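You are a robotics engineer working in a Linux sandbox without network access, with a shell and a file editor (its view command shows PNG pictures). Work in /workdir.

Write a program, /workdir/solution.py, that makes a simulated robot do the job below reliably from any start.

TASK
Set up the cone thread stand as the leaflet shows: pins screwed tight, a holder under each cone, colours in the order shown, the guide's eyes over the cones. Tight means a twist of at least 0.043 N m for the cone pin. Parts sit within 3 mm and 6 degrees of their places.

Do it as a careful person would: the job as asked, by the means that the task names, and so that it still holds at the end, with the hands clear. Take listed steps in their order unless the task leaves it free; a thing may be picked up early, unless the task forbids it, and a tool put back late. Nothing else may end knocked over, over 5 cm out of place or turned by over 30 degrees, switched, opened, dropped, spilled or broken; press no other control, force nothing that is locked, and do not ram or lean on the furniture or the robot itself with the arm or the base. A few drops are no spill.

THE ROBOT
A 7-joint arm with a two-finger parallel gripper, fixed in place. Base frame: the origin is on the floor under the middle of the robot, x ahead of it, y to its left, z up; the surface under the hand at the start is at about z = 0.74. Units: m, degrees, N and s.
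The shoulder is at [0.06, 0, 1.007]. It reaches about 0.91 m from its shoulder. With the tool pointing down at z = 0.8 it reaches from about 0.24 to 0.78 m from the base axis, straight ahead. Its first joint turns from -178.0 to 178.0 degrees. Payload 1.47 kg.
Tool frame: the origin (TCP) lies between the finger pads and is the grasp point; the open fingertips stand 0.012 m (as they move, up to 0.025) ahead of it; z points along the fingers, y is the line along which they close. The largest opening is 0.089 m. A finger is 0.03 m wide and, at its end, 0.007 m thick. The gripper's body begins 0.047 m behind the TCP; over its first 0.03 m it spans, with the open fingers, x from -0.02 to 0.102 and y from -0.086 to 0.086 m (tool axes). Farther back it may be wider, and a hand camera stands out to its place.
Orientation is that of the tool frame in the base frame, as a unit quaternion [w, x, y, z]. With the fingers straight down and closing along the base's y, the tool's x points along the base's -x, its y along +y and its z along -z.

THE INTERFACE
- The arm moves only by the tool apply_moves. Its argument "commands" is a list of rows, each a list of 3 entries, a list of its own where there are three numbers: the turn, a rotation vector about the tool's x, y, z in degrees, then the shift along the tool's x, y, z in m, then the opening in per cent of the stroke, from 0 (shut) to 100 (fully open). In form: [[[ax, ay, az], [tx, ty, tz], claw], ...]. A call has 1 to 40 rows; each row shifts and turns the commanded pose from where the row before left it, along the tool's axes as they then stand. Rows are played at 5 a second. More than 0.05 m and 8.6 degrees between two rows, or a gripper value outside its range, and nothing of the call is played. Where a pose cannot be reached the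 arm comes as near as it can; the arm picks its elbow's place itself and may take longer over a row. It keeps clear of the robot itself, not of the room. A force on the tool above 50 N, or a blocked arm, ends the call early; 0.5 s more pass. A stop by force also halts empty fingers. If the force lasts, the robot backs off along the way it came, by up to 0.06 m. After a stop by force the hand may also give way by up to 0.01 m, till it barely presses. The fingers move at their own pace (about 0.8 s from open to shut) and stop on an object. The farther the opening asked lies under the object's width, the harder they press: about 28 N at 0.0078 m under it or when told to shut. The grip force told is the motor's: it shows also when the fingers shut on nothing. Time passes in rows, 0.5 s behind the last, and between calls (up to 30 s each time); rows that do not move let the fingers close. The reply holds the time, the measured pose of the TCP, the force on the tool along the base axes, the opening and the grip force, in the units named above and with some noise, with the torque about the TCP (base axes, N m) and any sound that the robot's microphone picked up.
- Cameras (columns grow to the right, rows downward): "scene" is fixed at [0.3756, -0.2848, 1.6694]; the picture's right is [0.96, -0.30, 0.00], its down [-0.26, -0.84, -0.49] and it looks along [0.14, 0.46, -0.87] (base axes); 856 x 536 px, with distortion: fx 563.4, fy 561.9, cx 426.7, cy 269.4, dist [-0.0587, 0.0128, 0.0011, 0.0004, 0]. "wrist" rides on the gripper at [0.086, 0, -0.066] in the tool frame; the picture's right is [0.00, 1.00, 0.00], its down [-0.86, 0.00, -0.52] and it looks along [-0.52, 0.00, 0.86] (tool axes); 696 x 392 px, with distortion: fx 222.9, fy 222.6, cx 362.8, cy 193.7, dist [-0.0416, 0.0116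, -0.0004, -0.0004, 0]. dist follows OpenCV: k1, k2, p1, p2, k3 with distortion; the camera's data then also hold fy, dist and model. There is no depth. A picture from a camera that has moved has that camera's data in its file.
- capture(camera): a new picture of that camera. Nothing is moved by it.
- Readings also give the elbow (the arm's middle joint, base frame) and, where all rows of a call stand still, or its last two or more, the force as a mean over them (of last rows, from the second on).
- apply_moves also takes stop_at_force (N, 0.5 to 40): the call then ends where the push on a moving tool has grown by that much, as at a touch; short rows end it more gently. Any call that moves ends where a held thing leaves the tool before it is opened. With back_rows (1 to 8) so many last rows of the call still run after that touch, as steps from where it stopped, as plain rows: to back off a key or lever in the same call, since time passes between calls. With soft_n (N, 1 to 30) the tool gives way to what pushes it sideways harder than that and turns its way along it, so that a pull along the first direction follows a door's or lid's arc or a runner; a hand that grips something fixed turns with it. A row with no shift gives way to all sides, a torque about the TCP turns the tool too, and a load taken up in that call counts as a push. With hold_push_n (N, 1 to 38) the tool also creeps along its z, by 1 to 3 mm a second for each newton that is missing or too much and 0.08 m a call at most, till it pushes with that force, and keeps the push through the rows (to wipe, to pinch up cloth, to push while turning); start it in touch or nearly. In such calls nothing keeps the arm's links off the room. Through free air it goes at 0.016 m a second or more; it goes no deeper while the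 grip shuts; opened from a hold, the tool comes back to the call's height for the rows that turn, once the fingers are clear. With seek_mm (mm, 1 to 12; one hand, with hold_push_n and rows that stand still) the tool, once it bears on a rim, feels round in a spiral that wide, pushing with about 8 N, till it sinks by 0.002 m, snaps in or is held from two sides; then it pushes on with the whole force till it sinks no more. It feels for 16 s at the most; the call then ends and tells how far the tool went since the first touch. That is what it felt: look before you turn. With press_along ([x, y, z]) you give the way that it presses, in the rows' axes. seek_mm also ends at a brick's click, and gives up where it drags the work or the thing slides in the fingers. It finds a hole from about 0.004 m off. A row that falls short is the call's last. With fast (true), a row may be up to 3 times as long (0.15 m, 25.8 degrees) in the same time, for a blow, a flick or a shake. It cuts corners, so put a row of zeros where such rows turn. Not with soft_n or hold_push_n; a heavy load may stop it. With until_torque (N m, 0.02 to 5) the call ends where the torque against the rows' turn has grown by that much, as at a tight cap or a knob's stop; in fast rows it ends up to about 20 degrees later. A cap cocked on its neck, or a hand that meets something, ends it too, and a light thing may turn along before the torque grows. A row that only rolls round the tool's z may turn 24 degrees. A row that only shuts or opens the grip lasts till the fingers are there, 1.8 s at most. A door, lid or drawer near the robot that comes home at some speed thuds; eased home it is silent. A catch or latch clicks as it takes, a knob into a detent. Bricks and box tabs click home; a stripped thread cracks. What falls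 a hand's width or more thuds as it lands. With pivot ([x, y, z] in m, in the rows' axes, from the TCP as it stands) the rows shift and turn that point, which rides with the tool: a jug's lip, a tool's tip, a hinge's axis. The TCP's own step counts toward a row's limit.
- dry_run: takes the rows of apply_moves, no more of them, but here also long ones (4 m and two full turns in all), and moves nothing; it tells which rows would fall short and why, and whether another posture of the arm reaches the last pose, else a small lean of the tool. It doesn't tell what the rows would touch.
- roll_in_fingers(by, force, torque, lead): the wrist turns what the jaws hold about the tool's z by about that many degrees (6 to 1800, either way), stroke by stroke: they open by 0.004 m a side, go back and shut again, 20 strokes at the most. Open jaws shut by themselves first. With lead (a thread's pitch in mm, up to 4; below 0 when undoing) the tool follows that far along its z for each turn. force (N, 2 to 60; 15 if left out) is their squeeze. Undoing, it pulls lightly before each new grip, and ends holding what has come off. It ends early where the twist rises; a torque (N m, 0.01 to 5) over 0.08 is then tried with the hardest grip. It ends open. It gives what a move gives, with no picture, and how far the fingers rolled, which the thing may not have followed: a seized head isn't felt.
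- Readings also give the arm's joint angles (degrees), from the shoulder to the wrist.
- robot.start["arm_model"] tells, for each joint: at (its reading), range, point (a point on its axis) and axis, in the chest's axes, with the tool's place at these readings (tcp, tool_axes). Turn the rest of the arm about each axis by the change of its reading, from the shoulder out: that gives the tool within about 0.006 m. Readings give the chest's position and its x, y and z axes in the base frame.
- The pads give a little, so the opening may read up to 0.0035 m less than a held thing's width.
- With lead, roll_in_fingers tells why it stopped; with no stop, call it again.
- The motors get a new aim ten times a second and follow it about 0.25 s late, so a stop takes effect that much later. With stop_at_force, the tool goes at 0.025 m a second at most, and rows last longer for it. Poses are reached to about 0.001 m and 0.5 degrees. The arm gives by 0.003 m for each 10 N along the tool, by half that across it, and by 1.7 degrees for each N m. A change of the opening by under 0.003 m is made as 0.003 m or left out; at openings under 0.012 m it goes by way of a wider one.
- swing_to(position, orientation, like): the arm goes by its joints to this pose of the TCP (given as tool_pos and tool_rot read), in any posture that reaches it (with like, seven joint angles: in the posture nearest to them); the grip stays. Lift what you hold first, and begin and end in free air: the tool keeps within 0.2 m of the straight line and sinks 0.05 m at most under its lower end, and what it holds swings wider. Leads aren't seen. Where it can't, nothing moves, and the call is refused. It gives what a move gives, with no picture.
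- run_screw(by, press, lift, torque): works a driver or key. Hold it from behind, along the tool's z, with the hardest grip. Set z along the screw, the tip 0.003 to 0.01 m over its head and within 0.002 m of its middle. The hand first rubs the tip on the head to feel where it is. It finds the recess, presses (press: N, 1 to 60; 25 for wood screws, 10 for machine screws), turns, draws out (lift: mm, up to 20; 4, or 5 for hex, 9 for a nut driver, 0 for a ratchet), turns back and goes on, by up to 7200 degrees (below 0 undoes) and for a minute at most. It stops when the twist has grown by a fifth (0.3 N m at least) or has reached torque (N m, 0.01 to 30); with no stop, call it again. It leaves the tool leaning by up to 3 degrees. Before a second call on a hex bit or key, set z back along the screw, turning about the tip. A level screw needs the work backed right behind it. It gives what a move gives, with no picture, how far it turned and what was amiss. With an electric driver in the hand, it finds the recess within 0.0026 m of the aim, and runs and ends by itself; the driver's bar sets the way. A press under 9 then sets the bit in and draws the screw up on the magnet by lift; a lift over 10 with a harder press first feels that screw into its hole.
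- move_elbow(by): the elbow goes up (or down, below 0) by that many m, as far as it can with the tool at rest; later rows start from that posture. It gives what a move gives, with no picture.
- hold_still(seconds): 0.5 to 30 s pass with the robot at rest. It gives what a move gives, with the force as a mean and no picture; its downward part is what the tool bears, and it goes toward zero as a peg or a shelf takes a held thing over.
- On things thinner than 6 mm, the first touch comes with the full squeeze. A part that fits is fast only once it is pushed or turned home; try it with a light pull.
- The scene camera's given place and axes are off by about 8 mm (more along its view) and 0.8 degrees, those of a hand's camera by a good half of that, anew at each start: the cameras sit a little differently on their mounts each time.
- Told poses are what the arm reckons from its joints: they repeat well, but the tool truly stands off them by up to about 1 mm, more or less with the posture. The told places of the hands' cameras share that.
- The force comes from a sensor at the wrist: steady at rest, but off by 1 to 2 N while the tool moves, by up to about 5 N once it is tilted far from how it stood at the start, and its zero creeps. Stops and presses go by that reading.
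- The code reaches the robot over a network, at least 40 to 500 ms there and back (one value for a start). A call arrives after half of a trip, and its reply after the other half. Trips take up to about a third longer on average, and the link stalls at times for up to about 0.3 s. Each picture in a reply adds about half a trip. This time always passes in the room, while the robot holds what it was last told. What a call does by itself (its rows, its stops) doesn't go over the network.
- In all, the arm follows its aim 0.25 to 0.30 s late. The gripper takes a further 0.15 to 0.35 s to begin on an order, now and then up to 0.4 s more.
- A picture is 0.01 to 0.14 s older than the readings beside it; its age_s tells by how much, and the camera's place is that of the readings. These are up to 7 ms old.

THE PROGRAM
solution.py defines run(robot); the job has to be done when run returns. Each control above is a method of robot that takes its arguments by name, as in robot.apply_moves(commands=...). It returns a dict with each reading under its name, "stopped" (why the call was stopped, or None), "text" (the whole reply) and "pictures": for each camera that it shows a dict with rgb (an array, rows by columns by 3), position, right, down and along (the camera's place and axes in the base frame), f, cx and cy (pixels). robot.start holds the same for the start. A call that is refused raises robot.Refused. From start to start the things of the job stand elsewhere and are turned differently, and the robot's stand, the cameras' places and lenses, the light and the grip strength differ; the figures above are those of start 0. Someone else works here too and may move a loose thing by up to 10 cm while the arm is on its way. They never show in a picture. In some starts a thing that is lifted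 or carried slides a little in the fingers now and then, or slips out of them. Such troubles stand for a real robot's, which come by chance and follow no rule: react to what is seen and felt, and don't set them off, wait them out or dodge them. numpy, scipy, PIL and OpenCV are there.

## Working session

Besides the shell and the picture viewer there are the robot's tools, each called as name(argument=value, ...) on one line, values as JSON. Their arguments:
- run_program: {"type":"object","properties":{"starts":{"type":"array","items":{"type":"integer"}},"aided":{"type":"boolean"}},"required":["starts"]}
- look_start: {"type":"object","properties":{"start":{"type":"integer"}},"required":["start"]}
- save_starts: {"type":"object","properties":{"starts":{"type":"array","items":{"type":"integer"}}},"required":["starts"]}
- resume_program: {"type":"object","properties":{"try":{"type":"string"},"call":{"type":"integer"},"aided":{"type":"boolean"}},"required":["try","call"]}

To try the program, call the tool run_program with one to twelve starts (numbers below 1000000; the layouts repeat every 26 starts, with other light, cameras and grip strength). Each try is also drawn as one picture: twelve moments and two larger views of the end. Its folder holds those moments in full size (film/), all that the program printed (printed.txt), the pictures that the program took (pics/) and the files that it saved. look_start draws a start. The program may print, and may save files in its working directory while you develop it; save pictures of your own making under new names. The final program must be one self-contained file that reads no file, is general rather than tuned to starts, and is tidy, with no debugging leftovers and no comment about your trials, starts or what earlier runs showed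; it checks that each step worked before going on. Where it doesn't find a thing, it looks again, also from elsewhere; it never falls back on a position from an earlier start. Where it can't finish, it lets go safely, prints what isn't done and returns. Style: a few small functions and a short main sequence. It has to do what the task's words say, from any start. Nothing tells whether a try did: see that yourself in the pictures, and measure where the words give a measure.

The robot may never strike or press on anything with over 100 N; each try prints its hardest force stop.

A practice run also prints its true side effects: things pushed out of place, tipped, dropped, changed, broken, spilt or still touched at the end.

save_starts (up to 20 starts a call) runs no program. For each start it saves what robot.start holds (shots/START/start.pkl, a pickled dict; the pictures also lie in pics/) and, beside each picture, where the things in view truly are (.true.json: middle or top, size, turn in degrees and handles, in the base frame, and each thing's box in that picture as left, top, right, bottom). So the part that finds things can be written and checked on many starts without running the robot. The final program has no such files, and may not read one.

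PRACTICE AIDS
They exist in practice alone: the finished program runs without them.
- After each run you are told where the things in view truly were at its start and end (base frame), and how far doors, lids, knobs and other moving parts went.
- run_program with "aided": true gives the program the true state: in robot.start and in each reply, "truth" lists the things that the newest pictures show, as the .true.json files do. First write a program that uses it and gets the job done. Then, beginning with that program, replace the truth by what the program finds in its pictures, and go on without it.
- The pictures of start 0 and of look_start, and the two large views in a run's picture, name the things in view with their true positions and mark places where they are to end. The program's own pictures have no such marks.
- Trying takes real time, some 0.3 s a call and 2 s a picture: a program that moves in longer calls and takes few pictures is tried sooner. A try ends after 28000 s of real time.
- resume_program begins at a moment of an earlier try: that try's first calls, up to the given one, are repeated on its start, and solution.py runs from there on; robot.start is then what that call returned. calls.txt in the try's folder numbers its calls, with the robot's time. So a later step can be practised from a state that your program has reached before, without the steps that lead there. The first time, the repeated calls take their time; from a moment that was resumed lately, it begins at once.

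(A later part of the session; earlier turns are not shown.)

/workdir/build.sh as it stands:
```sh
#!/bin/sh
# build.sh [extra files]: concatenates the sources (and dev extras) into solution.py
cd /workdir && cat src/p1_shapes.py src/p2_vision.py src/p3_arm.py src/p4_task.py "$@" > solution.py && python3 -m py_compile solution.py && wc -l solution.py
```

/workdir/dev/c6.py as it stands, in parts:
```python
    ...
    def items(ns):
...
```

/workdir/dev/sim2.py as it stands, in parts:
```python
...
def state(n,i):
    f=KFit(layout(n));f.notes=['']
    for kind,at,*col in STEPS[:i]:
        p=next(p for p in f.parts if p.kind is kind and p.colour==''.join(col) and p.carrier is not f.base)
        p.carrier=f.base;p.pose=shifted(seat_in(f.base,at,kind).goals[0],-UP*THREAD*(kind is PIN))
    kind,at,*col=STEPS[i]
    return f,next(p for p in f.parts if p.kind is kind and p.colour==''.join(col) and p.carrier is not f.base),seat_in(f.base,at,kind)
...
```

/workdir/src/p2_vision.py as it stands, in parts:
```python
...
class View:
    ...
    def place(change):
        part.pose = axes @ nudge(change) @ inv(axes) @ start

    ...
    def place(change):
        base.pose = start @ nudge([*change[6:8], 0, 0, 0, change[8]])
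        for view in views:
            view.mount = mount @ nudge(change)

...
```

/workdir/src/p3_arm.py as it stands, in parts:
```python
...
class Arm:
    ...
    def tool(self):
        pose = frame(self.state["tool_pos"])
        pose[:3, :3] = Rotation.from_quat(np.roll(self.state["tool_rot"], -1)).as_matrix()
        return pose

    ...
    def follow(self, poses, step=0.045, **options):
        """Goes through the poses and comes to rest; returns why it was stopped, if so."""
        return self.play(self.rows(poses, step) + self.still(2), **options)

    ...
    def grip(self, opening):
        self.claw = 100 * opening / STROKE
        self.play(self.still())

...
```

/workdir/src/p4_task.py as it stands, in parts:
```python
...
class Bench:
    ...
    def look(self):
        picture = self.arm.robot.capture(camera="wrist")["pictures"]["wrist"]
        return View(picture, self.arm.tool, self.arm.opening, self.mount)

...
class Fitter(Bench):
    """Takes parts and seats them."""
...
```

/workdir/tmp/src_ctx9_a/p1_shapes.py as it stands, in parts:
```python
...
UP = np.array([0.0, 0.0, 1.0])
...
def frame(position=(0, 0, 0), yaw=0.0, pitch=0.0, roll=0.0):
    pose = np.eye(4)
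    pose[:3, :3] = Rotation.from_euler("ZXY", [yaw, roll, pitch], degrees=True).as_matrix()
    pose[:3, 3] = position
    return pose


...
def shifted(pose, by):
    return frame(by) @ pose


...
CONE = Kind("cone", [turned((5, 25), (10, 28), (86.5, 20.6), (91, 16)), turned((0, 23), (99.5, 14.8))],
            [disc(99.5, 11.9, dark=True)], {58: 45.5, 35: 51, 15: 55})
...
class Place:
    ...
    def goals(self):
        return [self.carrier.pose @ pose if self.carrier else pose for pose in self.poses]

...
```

View /workdir/tmp/ends_scene.png

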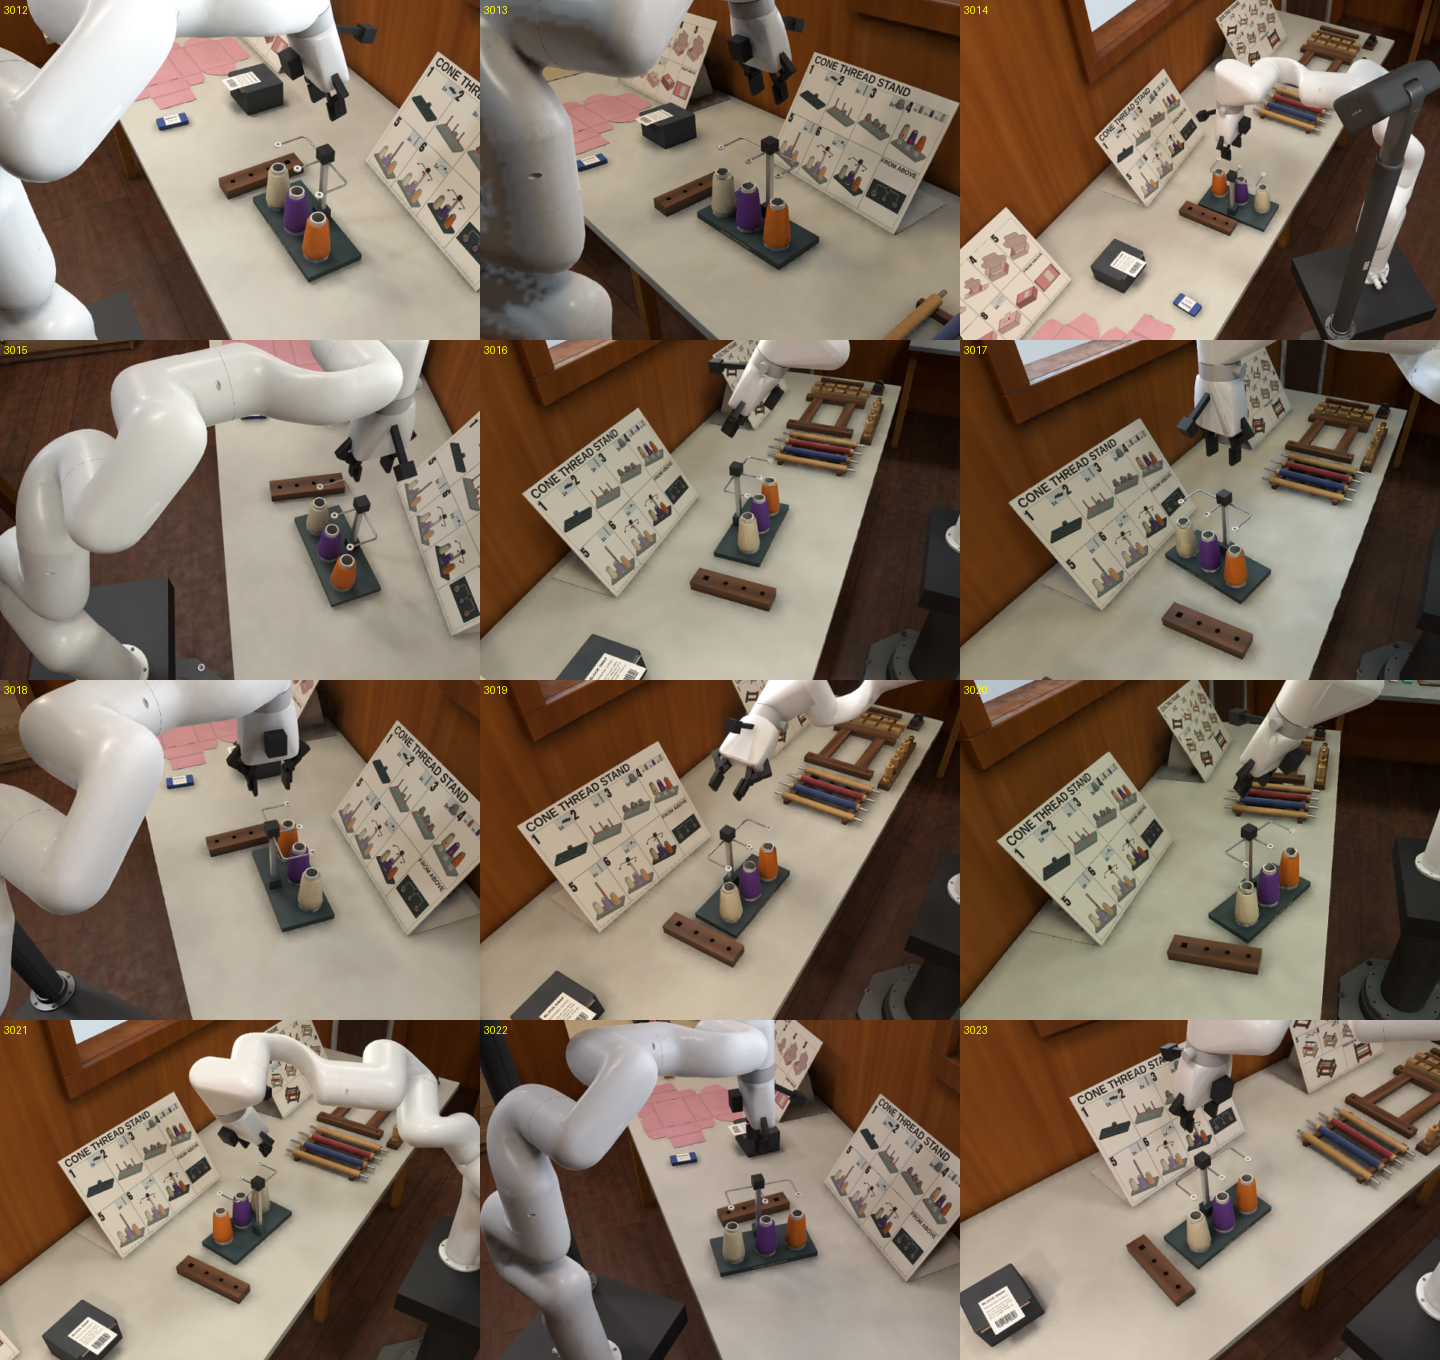

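```bash
cd /workdir && sed -n 150,283p src/p1_shapes.py; head -c 1200 shots/1000/pics/*scene*.true.json
```

```text
def block(xs, ys, zs, dark=False):
    return boxy(*[(z, xs, ys) for z in zs], dark=dark)


def disc(z, radius, at=(0, 0), dark=False):
    return turned((z, radius), (z + 0.05, radius), at=at, dark=dark)


@dataclass(eq=False)
class Kind:
    """A kind of part, with its origin under its middle."""
    name: str
    solids: list
    marks: list = field(default_factory=list)       # its upper faces and the openings in them
    holds: dict = field(default_factory=dict)       # how far down on it the fingers may reach, and its width there
    symmetry: int = 15                              # it is the same after a turn by this; 15 stands for round

    def __post_init__(self):
        points = np.vstack([along_edges(solid.edges, 3 * MM)[0] for solid in self.solids])
        self.cloud = points[np.unique(np.round(points / (8 * MM)), axis=0, return_index=True)[1]]
        self.height = max(solid.corners[:, 2].max() for solid in self.solids)
        self.square = self.symmetry > 15


HOLES = [(-80, -19), (0, -19), (80, -19)]           # on the base, left to right with the socket behind
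SOCKET = (0, 41)
RACK_PINS = [(-70, 0), (-25, 0), (20, 0)]
RACK_MAST = (70, 0)

BASE = Kind("base", [block((-125, 125), (-61, 61), (3.4, 18), True), block((-13.5, 13.5), (27.5, 54.5), (18, 48))],
            [disc(18, 3.3, at, True) for at in HOLES] + [block((-6.3, 6.3), (34.7, 47.3), (48, 48.05), True)],
            symmetry=360)
SLAB = Kind("base", BASE.solids[:1], symmetry=180)
RACK = Kind("rack", [block((-95, 100), (-25, 25), (0, 27.5), True)], symmetry=360)
PIN = Kind("pin", [turned((9, 5), (78.5, 5), (81.5, 3.1)), turned((0, 3), (9, 3))], [disc(81.5, 3.1)],
           {46: 10, 28: 10, 64: 10, 10: 10, -8: 10})
HOLDER = Kind("holder", [turned((4, 20.4), (34.2, 15.2)), turned((0, 26), (4, 26))],
              [disc(34.2, 5.1, dark=True), disc(34.2, 15.2), disc(-0.1, 5.1, dark=True)], {11: 39})
CONE = Kind("cone", [turned((5, 25), (10, 28), (86.5, 20.6), (91, 16)), turned((0, 23), (99.5, 14.8))],
            [disc(99.5, 11.9, dark=True)], {58: 45.5, 35: 51, 15: 55})
MAST = Kind("mast", [block((-5.9, 5.9), (-5.9, 5.9), (0, 180))], [block((-5.9, 5.9), (-5.9, 5.9), (180, 180.05))],
            {145: 12, 110: 12, 75: 12, 40: 12, 5: 12}, symmetry=90)
FULL_RACK = Kind("rack", RACK.solids + [turned((25, 5), (82.5, 5), (85.5, 3.1), at=at) for at in RACK_PINS]
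                 + [block((64.1, 75.9), (-5.9, 5.9), (25, 184))], symmetry=360)
GUIDE = Kind("guide", [block((-13, 13), (-13, 13), (0, 26), True)] + wire((0, 0), (0, -53))
             + wire((-80, -53), (-80, -8), (-77.7, -2.3), (-72, 0), (72, 0), (77.7, -2.3), (80, -8), (80, -53))
             + [turned((0, 7), (4, 7), at=(x, -60)) for x in (-80, 0, 80)], holds={7: 26, 14: 26}, symmetry=360)
SEATS = {PIN: (15, 3), HOLDER: (18, 72), CONE: (22, 68), MAST: (18, 30), GUIDE: (178, 20)}  # foot's height, depth


@dataclass(eq=False)
class Part:
    kind: Kind
    pose: np.ndarray
    colour: str = ""
    carrier: object = None                          # the rack or the base, if the part stands in one
    seats: list = field(default_factory=list)       # its places in these
    lost: bool = False                              # whether pose is only where it was last known to be
    seen: float = 0.0                               # the share of it that was in view
    score: float = 0.0                              # how well it matched there

    def __str__(self):
        return f"{self.colour} {self.kind.name}".strip()

    @property
    def position(self):
        return self.pose[:3, 3]

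    @property
    def middle(self):
        return apply(self.pose, UP * self.kind.height / 2)

    @property
    def plumb(self):
        return self.pose[2, 2] > np.cos(np.radians(5))

    @property
    def cloud(self):
        return apply(self.pose, self.kind.cloud)


@dataclass(eq=False)
class Place:
    """Where a part may go: poses that are as good as each other, on a carrier or on the table, and the seat's depth."""
    poses: list
    carrier: Part = None
    depth: float = 0.012

    @property
    def goals(self):
        return [self.carrier.pose @ pose if self.carrier else pose for pose in self.poses]

    @property
    def hover(self):
        """How far over the place a part is held to be looked at."""
        return self.depth + 0.018


def seat_in(carrier, at, kind):
    level, depth = SEATS[kind] if carrier.kind is BASE else (4, 23.5)
    return Place([frame(np.array([*at, level]) * MM, yaw) for yaw in range(0, 360, kind.symmetry)], carrier, depth * MM)


def support(points, parts):
    """How high the table, or the base or the rack on it, is under each of the points."""
    level = np.full(points.shape[:-1], TABLE)
    for part in parts:
        for solid in part.kind.solids if part.kind in (BASE, RACK) else ():
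            box, local = solid.corners, (points - part.position) @ part.pose[:3, :3]
            level[((local > box.min(0)) & (local < box.max(0)))[..., :2].all(-1)] = TABLE + box[:, 2].max()
    return level


def finger_reach(opening):
    """How far the fingertips stand ahead of the TCP."""
    return 0.055 * np.sqrt(1 - (opening / 0.11 - 0.148) ** 2) - 0.0295


@lru_cache(maxsize=None)
def hand_solids(opening_mm):
    """The gripper and its camera in the tool frame; the camera's own pieces come last."""
    half, tip = opening_mm / 2, finger_reach(opening_mm * MM) / MM
    solids = [boxy((-47, (-20, 32), (-50, 50)), (-100, (-31, 32), (-57, 57)), (-150, (-40, 40), (-48, 48)),
                   (-250, (-42, 42), (-42, 42))), block((-57, -28), (-22, 22), (-128, -76))]
    for side in (-1, 1):
        y = side * (half + np.array([0, 7, 13, 24]))
        knuckle = side * np.array([35, 62 + 0.27 * opening_mm])
        solids += [boxy((tip, (-15, 15), y[:2]), (tip - 20, (-15, 15), y[[0, 2]]), (tip - 52, (-15, 15), y[[0, 2]])),
                   boxy((tip - 36, (-13, 13), y[[1, 3]]), (tip - 55, (-13, 13), y[[0, 3]]),
                        (-62, (-13, 13), knuckle), (-90, (-13, 13), knuckle))]
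    return solids + [boxy((-92, (72, 104), (-18, 18)), (-54, (72, 104), (-18, 18))),
                     boxy((-125, (25, 45), (-6, 6)), (-80, (72, 90), (-6, 6)))]
{"time_s": 0.0, "things": [{"name": "cone stand base", "centre": [0.486, 0.235, 0.764], "size": [0.25, 0.122, 0.048], "yaw": 166.0, "tilt": 0, "foot_top_z": [0.74, 0.788], "box": [348, 268, 487, 350]}, {"name": "cone holder", "centre": [0.526, -0.038, 0.757], "size": [0.052, 0.049, 0.034], "yaw": -148.0, "tilt": 0, "foot_top_z": [0.74, 0.774], "box": [491, 403, 520, 432]}, {"name": "thread cone", "centre": [0.703, 0.391, 0.79], "size": [0.056, 0.056, 0.1], "yaw": 30.0, "tilt": 0, "foot_top_z": [0.74, 0.84], "box": [461, 179, 487, 224]}, {"name": "cone holder", "centre": [0.695, 0.15, 0.757], "size": [0.052, 0.049, 0.034], "yaw": -146.0, "tilt": 0, "foot_top_z": [0.74, 0.774], "box": [516, 286, 542, 313]}, {"name": "thread cone", "centre": [0.417, 0.084, 0.79], "size": [0.056, 0.056, 0.1], "yaw": 93.0, "tilt": 0, "foot_top_z": [0.74, 0.84], "box": [405, 357, 436, 400]}, {"name": "cone holder", "centre": [0.674, 0.04, 0.757], "size": [0.052, 0.049, 0.034], "yaw": 118.0, "tilt": 0, "foot_top_z": [0.74, 0.774], "box": [537, 334, 565, 362]}, {"name": "thread cone", "centre": [0.565, 0.08, 0.79], "size": [0.056, 0.056, 0.1], "yaw": -29.0, "tilt": 0, "foot_top_z": [0.74, 0.84], "box": [47
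```

```bash
cd /workdir && cat > tmp/meas050.py <<'EOF'
import numpy as np
R={
3012:((541,190,-90),[(522,190),(522,270),(522,110)],[(522,270),(522,191),(522,111)],(582,190,-90),(555,191,-90)),
3013:((548,227,-88),[(529,227),(526,306),(532,147)],[(526,307),(529,228),(531,146)],(589,229,-88),(562,228,-88)),
3014:((420,314,46),[(378,243),(434,301),(489,359)],[(378,244),(434,302),(490,361)],(390,343,-44),(409,325,46)),
3015:((568,219,-79),[(549,215),(534,294),(565,137)],[(536,293),(550,217),(566,138)],(608,227,-79),(582,221,-79)),
3016:((616,157,-89),[(596,237),(597,157),(598,77)],[(597,238),(598,159),(598,78)],(657,157,-89),(630,157,-89)),
3017:((659,291,168),[(585,326),(742,292),(664,310)],[(743,293),(665,310),(586,328)],(651,251,-102),(656,277,168)),
3018:((211,626,133),[(280,581),(225,639),(170,697)],[(280,581),(225,640),(171,699)],(181,598,-47),(200,616,133)),
3019:((573,304,-93),[(550,225),(554,305),(558,385)],[(559,387),(555,306),(550,226)],(614,302,-93),(587,303,-93)),
3020:((515,236,-118),[(499,245),(536,316),(460,174)],[(536,316),(499,245),(459,174)],(552,216,-29),(528,229,-119)),
3021:((611,219,84),[(621,137),(630,217),(639,297)],[(621,138),(631,219),(640,298)],(570,223,-96),(596,220,84)),
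3022:((261,448,39),[(336,483),(274,433),(211,382)],[(210,383),(274,435),(335,484)],(235,480,-51),(252,459,39)),
3023:((547,238,-86),[(534,157),(523,317),(529,237)],[(524,317),(529,238),(535,159)],(588,241,-86),(562,239,-86)),
}
for s,(b,h,c,m,g) in R.items():
    a=np.radians(b[2]); M=np.array([[np.cos(a),np.sin(a)],[-np.sin(a),np.cos(a)]])
    loc=lambda p:M@(np.array(p[:2])-b[:2])
    off=lambda p:min(np.linalg.norm(loc(p)-(x,-19)) for x in(-80,0,80))
    print(s,'holders',[round(off(p),1) for p in h],'cones',[round(off(p),1) for p in c],'mast',loc(m).round(1),(m[2]-b[2]+45)%90-45,'guide',loc(g).round(1),g[2]-b[2])
EOF
python3 tmp/meas050.py
```

```text
3012 holders [np.float64(0.0), np.float64(0.0), np.float64(0.0)] cones [np.float64(0.0), np.float64(1.0), np.float64(1.0)] mast [ 0. 41.] 0 guide [-1. 14.] 0
3013 holders [np.float64(0.7), np.float64(0.4), np.float64(0.6)] cones [np.float64(0.7), np.float64(1.7), np.float64(0.9)] mast [-0.6 41. ] 0 guide [-0.5 14. ] 0
3014 holders [np.float64(0.3), np.float64(0.4), np.float64(0.7)] cones [np.float64(0.8), np.float64(1.2), np.float64(2.8)] mast [ 0.  41.7] 0 guide [ 0.3 15.6] 0
3015 holders [np.float64(0.5), np.float64(0.1), np.float64(0.4)] cones [np.float64(2.1), np.float64(1.8), np.float64(1.8)] mast [-0.2 40.8] 0 guide [ 0.7 14.1] 0
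3016 holders [np.float64(0.5), np.float64(0.3), np.float64(0.5)] cones [np.float64(1.9), np.float64(2.5), np.float64(1.4)] mast [ 0.7 41. ] 0 guide [ 0.2 14. ] 0
3017 holders [np.float64(0.4), np.float64(1.2), np.float64(1.1)] cones [np.float64(1.8), np.float64(2.1), np.float64(2.2)] mast [-0.5 40.8] 0 guide [ 0.  14.3] 0
3018 holders [np.float64(0.8), np.float64(0.1), np.float64(0.6)] cones [np.float64(0.8), np.float64(1.0), np.float64(1.7)] mast [-0. 41.] 0 guide [ 0.2 14.9] 0
3019 holders [np.float64(0.2), np.float64(0.0), np.float64(0.2)] cones [np.float64(2.3), np.float64(1.4), np.float64(0.9)] mast [-0.1 41. ] 0 guide [ 0.3 14. ] 0
3020 holders [np.float64(0.8), np.float64(0.5), np.float64(0.7)] cones [np.float64(0.5), np.float64(0.8), np.float64(1.7)] mast [ 0.3 42.1] -1 guide [ 0.1 14.8] -1
3021 holders [np.float64(0.7), np.float64(0.1), np.float64(0.9)] cones [np.float64(0.8), np.float64(2.3), np.float64(2.2)] mast [-0.3 41.2] 0 guide [-0.6 15. ] 0
3022 holders [np.float64(1.0), np.float64(1.1), np.float64(0.9)] cones [np.float64(0.8), np.float64(2.1), np.float64(0.4)] mast [-0.1 41.2] 0 guide [-0.1 14.2] 0
3023 holders [np.float64(0.4), np.float64(0.7), np.float64(1.0)] cones [np.float64(1.6), np.float64(1.6), np.float64(2.5)] mast [-0.1 41.1] 0 guide [ 0. 15.] 0
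```

```bash
cd /workdir && grep -n "seek_mm\|soft_n" runs/050_start3016/calls.txt | cut -c1-220 | head -40; sed -n 470,480p runs/050_start3016/calls.txt | cut -c1-250; cat dev/hook.py; cat dev/mkstate.py
```

```text
470 1061.5 s capture
471 1065.0 s dry_run
472 1067.8 s apply_moves
473 1068.1 s capture
474 1070.6 s apply_moves
475 1073.8 s apply_moves
476 1074.1 s capture
477 1076.5 s apply_moves
478 1078.2 s apply_moves
479 1079.3 s dry_run
480 1082.9 s apply_moves


# DEV HOOKS
import pickle as _pk, time as _tm, traceback as _tb
np.set_printoptions(precision=1,suppress=True,linewidth=250)
_L=open('log.txt','w');_looks=[];_S={'d':0,'b':None,'n':0,'ags':[]}
def _log(*a):
    b=_S['b'];print(f"{b.arm.state['t'] if b else 0:6.1f} #{_S['n']}"+' '*_S['d'],*a,file=_L);_L.flush()
def _ps(p): return f"{p[:3,3]*1e3} h{heading_of(p):.1f} t{tilt_of(p):.1f}"+(f' r{roll_of(p):.0f}' if abs(p[2,1])>.05 else '')
def _pt(p): return f"{p.colour}{p.kind.name}{p.position*1e3} y{bearing(p.pose[:3,0]):.1f} up{np.degrees(np.arccos(np.clip(p.pose[2,2],-1,1))):.0f}"+(' LOST' if p.lost else '')
def _f(a):
    if isinstance(a,Part):return _pt(a)
    if isinstance(a,Place):return 'nowhere' if not a.poses else f"place{a.goals[0][:3,3]*1e3}{'' if a.carrier else ' table up%.0f y%.0f'%(np.degrees(np.arccos(np.clip(a.poses[0][2,2],-1,1))),bearing(np.cross(a.poses[0][:3,1],UP)))}"
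    if isinstance(a,Grip):return f"grip(turn{a.turn:.0f} t{a.tilt} L{a.level*1e3:.0f} o{a.opening*1e3:.0f} s{a.skew} c{a.cost:.1f})"
    if isinstance(a,np.ndarray):return _ps(a) if a.shape==(4,4) else str(a*1e3) if a.shape==(3,) else '.'
    return a.name if isinstance(a,Kind) else f'{a:.3f}' if isinstance(a,float) else str(a) if isinstance(a,(int,str,tuple,bool,np.bool_,np.integer)) else '.'
def _pl(P): return [(p.kind.name,p.pose.copy(),p.colour,p.carrier and p.carrier.kind.name) for p in P]
class _R:
    def __init__(s,r): s.r=r;s.start=r.start;s.Refused=r.Refused
    def __getattr__(s,n):
        def call(**k):
            try:a=getattr(s.r,n)(**k)
            except s.Refused as e:
                _log('!! REFUSED',n,str(e)[:200]);raise
            _S['n']+=1
            if n=='dry_run' and a.get('would fall short'):_log('!! DRY',a['text'][:230])
            if n=='capture':
                b=_S['b'];_looks.append(dict(n=_S['n'],tool=b.arm.tool,opening=b.arm.opening,mount=b.mount,truth=a.get('truth'),load=b.load and (b.load.kind.name,b.load.pose.copy()),parts=_pl(b.parts),lost=[p.lost for p in b.parts],bare=b.bare.copy(),camera=k['camera']))
                _pk.dump(_looks,open('looks.pkl','wb'))
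            elif 'tool_pos' in a:
                p=frame(a['tool_pos']);p[:3,:3]=Rotation.from_quat(np.roll(a['tool_rot'],-1)).as_matrix()
                o={q:v for q,v in k.items() if q in('stop_at_force','seek_mm','until_torque','by','soft_n')}
                ex={q:v for q,v in a.items() if q not in s.start and q not in('pictures','truth','text') and 'mean' not in q and 'joints allow' not in q}
                _log('  .',n[:5],len(k.get('commands',[])),o or '',_ps(p),'F',np.array(a['ft_force']),f"M{a['moment'][2]:.3f} w{a['grip_width']*1e3:.1f} g{a['finger_force']:.0f} J"+','.join('%.0f'%j for j in a['joint angles'])+f" e{norm(a['elbow']-posture(p)[1])*1e3:.0f}",a['stopped'] or '',ex or '')
            return a
        return call
def _wrap(owner,name):
    f=owner[name] if isinstance(owner,dict) else getattr(owner,name)
    def g(*a,**k):
        if name=='search':_S.setdefault('tr',[]).append((_S['n'],'search '+a[1].kind.name))
        _log(name,*[_f(x) for x in a if not isinstance(x,(Bench,View,Room))]);_S['d']+=1;t=_tm.process_time()
        try:
            b=_S['b'];l0=b.load and b.load.pose.copy();P0=[(p.pose.copy(),p.lost) for p in b.parts]
            r=f(*a,**k)
            if name in('check_load',):
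                w=b.arm.tool@b.load.pose;w0=b.arm.tool@l0
                _log('-> load moved',(w[:3,3]-w0[:3,3])*1e3,f'lean {np.degrees(np.arccos(min(1,w[2,2]))):.1f} y{b.load.position[1]*1e3:.1f}',_S['ags'][-10:],[(t['centre'],t['foot_top_z'],t['tilt']) for t in _looks[-1]['truth'] or [] if norm(np.array(t['centre'][:2])-apply(w,UP*b.load.kind.height/2)[:2])<.04 and b.load.kind.name in t['name'].split()[-1] and abs(t['centre'][2]-apply(w,UP*b.load.kind.height/2)[2])<.03],'est mid',apply(w,UP*b.load.kind.height/2)*1e3)
            elif name=='stroke':_log('->',(r*100).round())
            elif name=='lower':_log(f'-> {r*1e3:.1f}')
            elif name=='survey':_log('-> mount',b.mount[:3,3]*1e3,'; '.join(_pt(p) for p in b.parts))
            elif name=='review':_log('->',[_pt(p)+f' by {norm(p.position-q[:3,3])*1e3:.0f}' for p,(q,l) in zip(b.parts,P0) if not p.carrier and (l!=p.lost or norm(p.position-q[:3,3])>.003)],f'cpu{_tm.process_time()-t:.1f}')
            elif name=='sits':_log('->',r,_S['ag'],_pt(_S['ref']))
            elif name=='confirm':_log('->',_pt(a[1]),_S.get('ag'))
            elif name in('scan','locate_fallen'):_log('->',_pt(r),f'score {r.score:.2f} mid',r.middle*1e3,[(t['centre'],t['tilt']) for t in _looks[-1]['truth'] or [] if r.kind.name in t['name'].split()[-1] and norm(t['centre']-r.middle)<.1],f'cpu{_tm.process_time()-t:.1f}')
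            elif name=='search':_log('->',_pt(a[1]),a[1].carrier)
            elif r is not None:_log('->',_f(r) if not isinstance(r,(list,tuple)) else [_f(x) for x in r][:4],f'cpu{_tm.process_time()-t:.1f}')
            return r
        except Trouble as e:
            if not getattr(e,'shown',0):_log('!! TROUBLE',e,_S.get('ag'));e.shown=1;_S.setdefault('tr',[]).append((_S['n'],str(e)))
            raise
        finally:_S['d']-=1
    owner.__setitem__(name,g) if isinstance(owner,dict) else setattr(owner,name,g)
for _c in (Bench,Fitter):
  for _n in list(vars(_c)):
    if _n[0]!='_' and callable(getattr(_c,_n)) and _n not in('others','room','look','update','travel','go','advance','lift','effort','pinch','circle','trusts','pick'):_wrap(_c,_n)
for _n in('next_leg','best_stroke'):_wrap(globals(),_n)
_ag=agreement
def agreement(*a):
    r=_ag(*a);_S['ag']=round(float(r),2);_S['ref']=a[1];_S['ags']=_S['ags'][-20:]+[_S['ag']];return r
_init=Bench.__init__
def _i(s,r): _init(s,r);_S['b']=s
Bench.__init__=_i
_run=run
def run(robot):
    t=_tm.process_time()
    try:_run(_R(robot))
    except Exception as e:
        _log(_tb.format_exc() if not isinstance(e,Trouble) else 'END '+repr(e));print('EXC',repr(e)[:100]);robot.hold_still(seconds=2);_S['b'].look()
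    print('cpu',round(_tm.process_time()-t),'troubles',_S.get('tr',[]))
# mkstate.py run call firststep : code that restores the program's knowledge at that call (for resume_program)
import sys,pickle,base64
L=pickle.load(open(f'/workdir/runs/{sys.argv[1]}/looks.pkl','rb'));n=int(sys.argv[2])
l=next((l for l in L if l['n']>n),L[-1]);l={k:l[k] for k in('mount','parts','lost','bare')}
print(f'''
import base64 as _b64
_l=_pk.loads(_b64.b64decode({base64.b64encode(pickle.dumps(l))!r}))
def _survey(s):
    s.mount,s.bare=_l['mount'],_l['bare'];s.arm.claw=100*s.arm.opening/STROKE;_S['n']={n}
    for p,(k,pose,c,f),lost in zip(s.parts,_l['parts'],_l['lost']):
        p.pose,p.lost,p.carrier=pose,lost,f and next(q for q in s.parts if q.kind.name==f)
        if lost:_first.append(p)
_first=[];_eff=Fitter.effort
Fitter.effort=lambda s,p,pl:-1 if p in _first else _eff(s,p,pl)
Bench.survey=_survey;STEPS=STEPS[{sys.argv[3]}:{sys.argv[4] if sys.argv[4:] else ''}]
''')
```

```bash
cd /workdir && for r in $(ls -d runs/035_* | head -5); do echo $r; awk '/fit cone/{c=1} /fit mast/{c=0} c&&/ seat /{p=1} p{print} /let_go/{p=0}' $r/log.txt | cut -c1-150 | sed 's/  */ /g' | head -26; done
```

```text
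runs/035_start2003
 858.5 #406 seat [735.2 288. 847.3] h17.2 t15.2 place[740.3 288.1 762. ]
 858.5 #406 lower [735.2 288. 847.3] h17.2 t15.2 0.086
 858.5 #407 . apply 4 [735.5 287.9 933.6] h17.2 t14.9 F [ 0.6 0.6 -1.7] M-0.010 w44.8 g26 J24,46,-1,60,-1,59,7 e1 
 861.2 #408 . apply 3 {'stop_at_force': 4} [734.4 287.3 930.3] h17.2 t15.4 F [ 0.5 0.7 -1.3] M-0.010 w44.8 g26 J24,45,-1,62,-1,57,7 e2 
 862.5 #409 . apply 33 {'stop_at_force': 4} [736.1 288.1 849.2] h17.1 t15.2 F [ 0.5 0.6 -0.3] M0.000 w44.8 g26 J24,50,-2,68,-1,48,7 e3 stopped 
 869.4 #409 -> 1.9
 869.4 #409 let_go
 896.5 #423 seat [661. 307.7 841.8] h2.1 t0.1 place[662.4 305.9 762. ]
 896.5 #423 lower [661. 307.7 841.8] h2.1 t0.1 0.086
 896.5 #424 . apply 4 [660.8 307.6 927.8] h2.6 t0.3 F [ 0.8 0.4 -1.1] M0.010 w44.8 g28 J25,46,4,57,-3,77,26 e5 
 899.1 #425 . apply 3 {'stop_at_force': 4} [661.3 307.6 924.6] h2.1 t-0.1 F [ 0.4 0.4 -1.3] M0.010 w44.8 g28 J25,46,4,56,-3,78,26 e5 
 900.4 #426 . apply 33 {'stop_at_force': 4} [661.5 307.7 843.9] h2.1 t0.3 F [0.9 0.4 0.2] M0.010 w44.8 g27 J25,49,4,66,-3,65,26 e6 stopped in ro
 907.2 #426 -> 2.1
 907.2 #426 let_go
 933.0 #440 seat [583.7 325.4 841.9] h2.1 t0.1 place[584.7 323.6 762. ]
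 933.0 #440 lower [583.7 325.4 841.9] h2.1 t0.1 0.086
 933.0 #441 . apply 4 [583.2 325.4 927.5] h2.2 t0.2 F [ 1.1 0.4 -1.2] M0.010 w46.1 g28 J26,31,8,82,-4,68,32 e12 
 935.5 #442 . apply 3 {'stop_at_force': 4} [584.6 325. 924.7] h1.6 t-0.3 F [ 0.6 0.6 -1. ] M0.010 w46.1 g28 J26,31,7,81,-4,68,33 e12 
 936.8 #443 . apply 33 {'stop_at_force': 4} [584.3 325.9 844. ] h2.1 t0.0 F [0.7 0.2 0.3] M0.010 w46.1 g28 J26,36,7,88,-5,56,32 e14 stopped in r
 943.6 #443 -> 2.1
 943.6 #443 let_go
runs/035_start2006
 737.9 #367 seat [534.1 314. 846.4] h31.5 t15.2 place[537.1 313.9 762. ]
 737.9 #367 lower [534.1 314. 846.4] h31.5 t15.2 0.086
 737.9 #368 . apply 4 [534.7 313.2 932.3] h31.2 t15.1 F [ 0.9 0.9 -1.4] M-0.020 w46.0 g28 J29,11,5,114,-3,40,4 e4 
 740.5 #369 . apply 3 {'stop_at_force': 4} [533.4 314.4 929.4] h31.7 t15.1 F [ 0.9 0.8 -1.4] M-0.020 w46.0 g28 J29,11,5,115,-3,39,4 e5 
 741.7 #370 . apply 33 {'stop_at_force': 4} [533. 314.1 846.2] h31.2 t15.4 F [ 0.6 0.8 -0.2] M-0.040 w46.0 g27 J29,19,5,120,-4,26,6 e7 stopped
 748.6 #370 -> -0.2
 748.6 #370 let_go
 773.9 #384 seat [499.6 245.9 843.2] h46.5 t-0.2 place[499.1 243.9 762. ]
 773.9 #384 lower [499.6 245.9 843.2] h46.5 t-0.2 0.086
 773.9 #385 . apply 4 [499.4 245.3 929.6] h46.5 t-0.3 F [ 1. 0.8 -1.1] M-0.010 w46.0 g28 J20,9,10,113,-2,59,-16 e7 
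 776.7 #386 . apply 3 {'stop_at_force': 4} [500.2 246.8 925.8] h46.5 t-0.3 F [ 0.4 0.5 -0.9] M-0.010 w46.0 g27 J20,9,10,113,-2,58,-16 e7 
 777.9 #387 . apply 33 {'stop_at_force': 4} [499.8 246. 843.4] h46.5 t-0.3 F [0.5 0.3 0.2] M-0.010 w46.0 g28 J20,16,10,119,-4,46,-15 e12 stoppe
 784.6 #387 -> 0.2
 784.6 #387 let_go
 808.8 #401 seat [460.8 174.9 845.5] h46.5 t0.0 place[460.8 173.3 762. ]
 808.8 #401 lower [460.8 174.9 845.5] h46.5 t0.0 0.086
 808.8 #402 . apply 4 [460.9 174.7 931.9] h46.9 t-0.3 F [ 0.6 0.6 -1.2] M-0.010 w45.6 g26 J14,-4,9,127,1,57,-24 e3 
 811.6 #403 . apply 3 {'stop_at_force': 4} [460.8 174.4 928.5] h46.4 t0.4 F [ 0.8 0.7 -1.3] M-0.010 w45.6 g26 J14,-4,9,128,1,55,-23 e4 
 812.9 #404 . apply 33 {'stop_at_force': 4} [461.3 175.3 846.3] h46.4 t0.2 F [ 0.3 0.8 -0.2] M-0.010 w45.6 g25 J14,4,9,134,-1,42,-22 e4 stopped
 819.5 #404 -> 0.8
 819.5 #404 let_go
runs/035_start2007
 752.6 #364 seat [614.8 136.6 844.8] h8.7 t15.1 place[620.4 136.9 762. ]
 752.6 #364 lower [614.8 136.6 844.8] h8.7 t15.1 0.086
 752.6 #365 . apply 4 [615.1 137.4 930.8] h8.7 t15.3 F [ 0.1 -0.4 -0.8] M0.040 w46.0 g28 J14,11,0,114,-3,39,8 e0 
 755.3 #366 . apply 3 {'stop_at_force': 4} [614.9 136.4 926.9] h8.7 t15.3 F [ 0.2 -0.4 -1. ] M0.040 w46.0 g28 J14,12,0,114,-3,39,7 e1 
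 756.6 #367 . apply 33 {'stop_at_force': 4} [614. 136.8 846.2] h8.7 t14.9 F [-0.1 -0.4 0.7] M0.040 w46.0 g27 J14,19,0,118,-3,27,8 e1 stopped i
 763.4 #367 -> 1.4
 763.4 #367 let_go
 789.4 #381 seat [629.9 217.6 843.8] h53.8 t0.0 place[629.1 216.6 762. ]
 789.4 #381 lower [629.9 217.6 843.8] h53.8 t0.0 0.086
 789.4 #382 . apply 4 [630.3 217.9 930. ] h53.7 t0.3 F [ 0.3 -0.2 -0.6] M0.030 w45.6 g28 J12,29,12,84,-6,67,-29 e20 
 792.4 #383 . apply 3 {'stop_at_force': 4} [629.9 216.9 926.6] h53.7 t0.3 F [ 0.2 -0.3 -0.9] M0.030 w45.6 g27 J11,29,12,84,-6,66,-29 e20 
 793.7 #384 . apply 33 {'stop_at_force': 4} [630.1 217.1 844.1] h53.7 t-0.4 F [-0.1 -0.4 0.6] M0.030 w45.6 g27 J12,35,12,90,-8,57,-28 e23 stopp
 800.6 #384 -> 0.3
 800.6 #384 let_go
 825.6 #398 seat [638.9 296.8 843.8] h53.7 t0.0 place[637.9 295.7 762. ]
 825.6 #398 lower [638.9 296.8 843.8] h53.7 t0.0 0.086
 825.6 #399 . apply 4 [638.5 297.2 929.9] h54.0 t-0.3 F [ 0.1 -0.1 -0.8] M0.030 w46.0 g28 J18,40,15,68,-10,74,-22 e23 
 828.5 #400 . apply 3 {'stop_at_force': 4} [639.2 296. 926.4] h54.0 t0.3 F [ 0. -0.1 -0.8] M0.030 w46.0 g28 J18,39,15,69,-10,72,-22 e24 
 829.9 #401 . apply 33 {'stop_at_force': 4} [639.4 296.2 844.5] h53.5 t0.1 F [-0.2 -0.3 0.5] M0.040 w46.0 g28 J17,43,14,76,-11,62,-21 e27 stopp
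 836.7 #401 -> 0.7
 836.7 #401 let_go
runs/035_start2009
 821.8 #377 seat [522.2 317.9 842.1] h3.8 t-0.0 place[523.6 316.5 762. ]
 821.8 #377 lower [522.2 317.9 842.1] h3.8 t-0.0 0.086
 821.8 #378 . apply 4 [522.2 317.6 927.9] h3.6 t0.0 F [-0.8 0.4 0.1] M0.010 w45.1 g27 J20,20,16,99,-6,62,35 e22 
 824.6 #379 . apply 3 {'stop_at_force': 4} [520.9 318. 925.4] h3.6 t0.0 F [-0.8 0.8 -0.1] M0.010 w45.1 g27 J20,20,16,99,-6,62,35 e22 
 825.9 #380 . apply 33 {'stop_at_force': 4} [522. 317.7 844.1] h4.1 t0.0 F [-1. 0.6 1.3] M0.000 w45.1 g28 J21,26,15,105,-8,51,36 e27 stopped
 832.5 #380 -> 2.0
 832.5 #380 let_go
 858.5 #394 seat [527.4 235.9 841.6] h79.1 t-0.7 place[528.2 236.8 762. ]
 858.5 #394 lower [527.4 235.9 841.6] h79.1 t-0.7 0.086
 858.5 #395 . apply 4 [527.5 235.7 928.1] h78.8 t-0.6 F [-0.7 0.7 -0.4] M0.010 w46.4 g28 J4,14,25,108,-7,61,-47 e25 
 861.3 #396 . apply 3 {'stop_at_force': 4} [527.6 235.7 924.5] h79.3 t-0.8 F [-0.9 0.4 -0.3] M0.000 w46.4 g28 J4,14,25,108,-8,60,-47 e26 
 862.6 #397 . apply 33 {'stop_at_force': 4} [527.6 235.4 843.4] h79.3 t-0.7 F [-0.6 0.6 0.8] M0.000 w46.4 g28 J5,21,23,114,-12,48,-44 e36 stop
 869.2 #397 -> 1.8
 869.2 #397 let_go
 892.5 #411 seat [533.5 156.7 842.5] h64.1 t-0.4 place[534. 156.6 762. ]
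 892.5 #411 lower [533.5 156.7 842.5] h64.1 t-0.4 0.086
 892.5 #412 . apply 4 [533.7 156.2 928. ] h64.0 t-0.3 F [-0.6 0.7 -0.4] M0.000 w45.1 g28 J2,8,17,114,-3,58,-43 e10 
 895.3 #413 . apply 3 {'stop_at_force': 4} [533.1 157.4 925.9] h64.0 t-0.4 F [-0.6 0.7 -0.3] M0.000 w44.8 g27 J2,8,17,114,-3,58,-43 e11 
 896.7 #414 . apply 33 {'stop_at_force': 4} [533. 156.7 844. ] h64.0 t-0.2 F [-0.5 0.6 1. ] M0.000 w44.8 g27 J3,15,16,120,-6,46,-41 e19 stopp
 903.5 #414 -> 1.5
 903.5 #414 let_go
runs/035_start2010
 846.8 #380 seat [617.3 311. 840.7] h32.4 t-0.1 place[619. 312.8 762. ]
 846.8 #380 lower [617.3 311. 840.7] h32.4 t-0.1 0.086
 846.8 #381 . apply 4 [617.5 311.7 927.2] h32.5 t-0.3 F [-0.2 -0.8 -0.9] M-0.010 w46.8 g26 J23,36,9,73,-5,72,-0 e14 
 850.1 #382 . apply 3 {'stop_at_force': 4} [616.7 310.3 923.2] h32.0 t0.1 F [ 0. -0.8 -0.9] M-0.020 w46.8 g26 J23,36,8,75,-5,70,-0 e14 
 851.5 #383 . apply 33 {'stop_at_force': 4} [617.4 310.9 843.1] h32.6 t-0.4 F [ 0. -0.5 0.4] M-0.020 w46.8 g25 J23,40,8,80,-6,60,0 e16 stopped
 858.4 #383 -> 2.4
 858.4 #383 let_go
 883.5 #397 seat [552.2 269.5 841.9] h32.4 t-0.3 place[551.6 270.4 762. ]
 883.5 #397 lower [552.2 269.5 841.9] h32.4 t-0.3 0.086
 883.5 #398 . apply 4 [551.7 270. 927.8] h32.3 t-0.5 F [-0.2 -0.5 -0.9] M-0.020 w45.2 g26 J21,20,9,98,-4,63,-1 e12 
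 886.5 #399 . apply 3 {'stop_at_force': 4} [552.4 269.2 924.5] h32.3 t-0.6 F [-0.2 -0.6 -0.9] M-0.010 w45.2 g26 J21,20,9,98,-3,63,-1 e12 
 887.9 #400 . apply 33 {'stop_at_force': 4} [552.2 269.8 843.6] h32.3 t-0.1 F [ 0. -0.5 0.3] M-0.020 w45.2 g26 J21,26,9,104,-5,51,-0 e16 stopp
 894.7 #400 -> 1.7
 894.7 #400 let_go
 920.8 #414 seat [483.3 226.7 841.7] h17.5 t-0.3 place[484.1 227.2 762. ]
 920.8 #414 lower [483.3 226.7 841.7] h17.5 t-0.3 0.086
 920.8 #415 . apply 4 [483.2 226.1 927.9] h17.6 t-0.1 F [-0.1 -0.6 -0.9] M-0.010 w46.4 g26 J18,4,10,118,-1,57,11 e4 
 923.8 #416 . apply 3 {'stop_at_force': 4} [484.2 227. 924.7] h17.1 t-0.6 F [ 0.1 -0.5 -1. ] M-0.020 w46.4 g26 J18,5,10,118,-1,58,12 e4 
 925.2 #417 . apply 33 {'stop_at_force': 4} [483.6 227. 843.3] h17.6 t-0.1 F [ 0.1 -0.5 0.3] M-0.010 w46.4 g26 J18,12,10,124,-3,44,13 e10 stop
 932.1 #417 -> 1.6
 932.1 #417 let_go
```

```bash
cd /workdir && grep -n "fit cone\|fit mast" runs/035_start2006/log.txt | cut -c1-100; cat > dev/e_play.py <<'EOF'

_seat0=Fitter.seat
_cn=[0]
def _seat(s,tool,place):
    _seat0(s,tool,place)
    if s.held.kind is CONE:
        t0=s.arm.tool; _cn[0]+=1
        def tell(tag):
            s.look()
            T=[t for t in _looks[-1]['truth'] if norm(np.array(t['centre'][:2])-place.goals[0][:2,3])<.02]
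            print(tag,[(t['name'][-6:],t['centre'],t['tilt']) for t in T])
        tell('seated')
        for k in range(4):
            a=90*k+30*_cn[0]
            d=frame(yaw=a)[:3,0]*0.006
            st=s.arm.follow([shifted(t0,d+UP*0.0015)],0.001,stop_at_force=3)
            F=s.arm.state['ft_force'];mv=(s.arm.tool[:3,3]-t0[:3,3])*1e3
            s.arm.grip(s.grip.opening)
            tell(f'dir {a} moved {mv} F {F} {bool(st)}')
            s.arm.follow([t0]); s.arm.grip(0)
Fitter.seat=_seat
EOF
python3 dev/mkstate.py 035_start2006 $(grep -m1 "fit cone" runs/035_start2006/log.txt | sed 's/.*#\([0-9]*\).*/\1/') 6 9 > tmp/state.py; ./build.sh dev/hook.py tmp/state.py dev/e_play.py
```

```text
585: 719.2 #356 fit cone (-80, -19) cream
626: 751.5 #373 fit cone (0, -19) purple
667: 787.4 #390 fit cone (80, -19) orange
708: 822.4 #407 fit mast (0, 41)
1669 solution.py
```

resume_program(try="035_start2006", call=356, aided=true)

```text
start 2006: the program ran to its end; ended at 901 s after 115 calls; force stops 0; side effects: none; picture: runs/051_start2006/film.png
truly, at the start (base frame, m): cone stand base middle [0.515, 0.236, 0.764], turned -118.0 degrees; cone holder middle [0.622, -0.016, 0.757], turned -56.0 degrees; thread cone middle [0.743, 0.355, 0.79], turned -12.0 degrees; cone holder middle [0.702, 0.151, 0.757], turned 92.0 degrees; thread cone middle [0.723, -0.055, 0.79], turned -173.0 degrees; cone holder middle [0.75, 0.061, 0.757], turned 142.0 degrees; thread cone middle [0.506, -0.037, 0.79], turned -62.0 degrees; square mast middle [0.65, 0.425, 0.834], turned -90.0 degrees; thread guide middle [0.54, 0.54, 0.753], turned 4.0 degrees; cone pin middle [0.51, 0.425, 0.784], turned -90.0 degrees; cone pin middle [0.555, 0.425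, 0.784], turned -90.0 degrees; cone pin middle [0.6, 0.425, 0.784], turned -90.0 degrees
truly, at the end (base frame, m): cone stand base middle [0.515, 0.236, 0.764], turned -119.0 degrees; cone holder middle [0.498, 0.245, 0.775], turned -81.0 degrees; thread cone middle [0.538, 0.316, 0.812], turned 2.0 degrees; cone holder middle [0.537, 0.315, 0.775], turned 140.0 degrees; thread cone middle [0.497, 0.244, 0.812], turned -118.0 degrees; cone holder middle [0.461, 0.174, 0.775], turned 91.0 degrees; thread cone middle [0.461, 0.174, 0.812], turned -25.0 degrees; square mast middle [0.65, 0.425, 0.834], turned -90.0 degrees; thread guide middle [0.54, 0.54, 0.753], turned 4.0 degrees; cone pin middle [0.499, 0.245, 0.79], turned -89.0 degrees; cone pin middle [0.46, 0.174, 0.79], turned -76.0 degrees
truly, parts that move: pink mailer right inner wall turns from 90 (shut) to 0 (open) degrees: 0 at the start, 0 to 0 on the way, 0 at the end
0), ('ne pin', [0.537, 0.315, 0.79], 0)]
dir 30 moved [2.2 1.2 1.4] F [0.8, 1.3, -0.2] True [('d cone', [0.538, 0.316, 0.812], 0), ('holder', [0.537, 0.315, 0.775], 0), ('ne pin', [0.537, 0.315, 0.79], 0)]
dir 120 moved [-0.9  1.   0.6] F [0.7, 0.4, -0.2] True [('d cone', [0.537, 0.317, 0.812], 0), ('holder', [0.537, 0.315, 0.775], 0), ('ne pin', [0.537, 0.315, 0.79], 0)]
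dir 210 moved [-4.6 -3.3  1.5] F [1.6, 0.8, -1.2] False [('d cone', [0.538, 0.316, 0.812], 0), ('holder', [0.537, 0.315, 0.775], 0), ('ne pin', [0.537, 0.315, 0.79], 0)]
dir 300 moved [ 0.4 -2.2 -0.3] F [0.4, 1.3, -0.5] True [('d cone', [0.538, 0.314, 0.812], 0), ('holder', [0.537, 0.315, 0.775], 0), ('ne pin', [0.537, 0.315, 0.79], 0)]
seated [('d base', [0.515, 0.236, 0.764], 0), ('holder', [0.499, 0.245, 0.775], 0), ('d cone', [0.499, 0.246, 0.812], 0), ('ne pin', [0.499, 0.245, 0.79], 0)]
dir 60 moved [1.1 2.4 1. ] F [-0.1, -0.2, -0.5] True [('d base', [0.515, 0.236, 0.764], 0), ('holder', [0.499, 0.245, 0.775], 0), ('d cone', [0.498, 0.245, 0.812], 0), ('ne pin', [0.499, 0.245, 0.79], 0)]
dir 150 moved [-2.2  0.7  0.5] F [1.1, 0.8, -0.2] True [('d base', [0.515, 0.236, 0.764], 0), ('holder', [0.498, 0.245, 0.775], 0), ('d cone', [0.497, 0.245, 0.812], 0), ('ne pin', [0.499, 0.245, 0.79], 0)]
dir 240 moved [-1.4 -2.5  1.6] F [0.4, 0.6, 0.8] True [('d base', [0.515, 0.236, 0.764], 0), ('holder', [0.499, 0.244, 0.775], 0), ('d cone', [0.497, 0.244, 0.812], 0), ('ne pin', [0.499, 0.245, 0.79], 0)]
dir 330 moved [0.6 0.6 0.6] F [0.5, 0.6, -0.1] True [('d base', [0.515, 0.236, 0.764], 0), ('holder', [0.499, 0.245, 0.775], 0), ('d cone', [0.498, 0.244, 0.812], 0), ('ne pin', [0.499, 0.245, 0.79], 0)]
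seated [('holder', [0.461, 0.175, 0.775], 0), ('d cone', [0.461, 0.174, 0.812], 0), ('ne pin', [0.46, 0.174, 0.79], 0)]
dir 90 moved [-0.6  4.1  1.3] F [0.6, 0.5, -0.7] True [('holder', [0.46, 0.175, 0.775], 0), ('d cone', [0.459, 0.175, 0.812], 0), ('ne pin', [0.46, 0.174, 0.79], 0)]
dir 180 moved [-5.  -0.3  1.5] F [1.6, 1.3, -0.6] True [('holder', [0.46, 0.175, 0.775], 0), ('d cone', [0.46, 0.176, 0.812], 0), ('ne pin', [0.46, 0.174, 0.79], 0)]
dir 270 moved [-0.2 -2.6  0.5] F [-0.1, 1.1, -0.3] True [('holder', [0.461, 0.174, 0.775], 0), ('d cone', [0.461, 0.172, 0.812], 0), ('ne pin', [0.46, 0.174, 0.79], 0)]
dir 360 moved [2.2 0.  0.9] F [0.2, 0.9, -0.1] True [('holder', [0.461, 0.174, 0.775], 0), ('d cone', [0.462, 0.173, 0.812], 0), ('ne pin', [0.46, 0.174, 0.79], 0)]
cpu 15 troubles []
```

```bash
cd /workdir && ./build.sh && cmp solution.py tmp/solution_050.py && cmp solution.py runs/050_start3016/solution.py && echo same
```

```text
1557 solution.py
same
```

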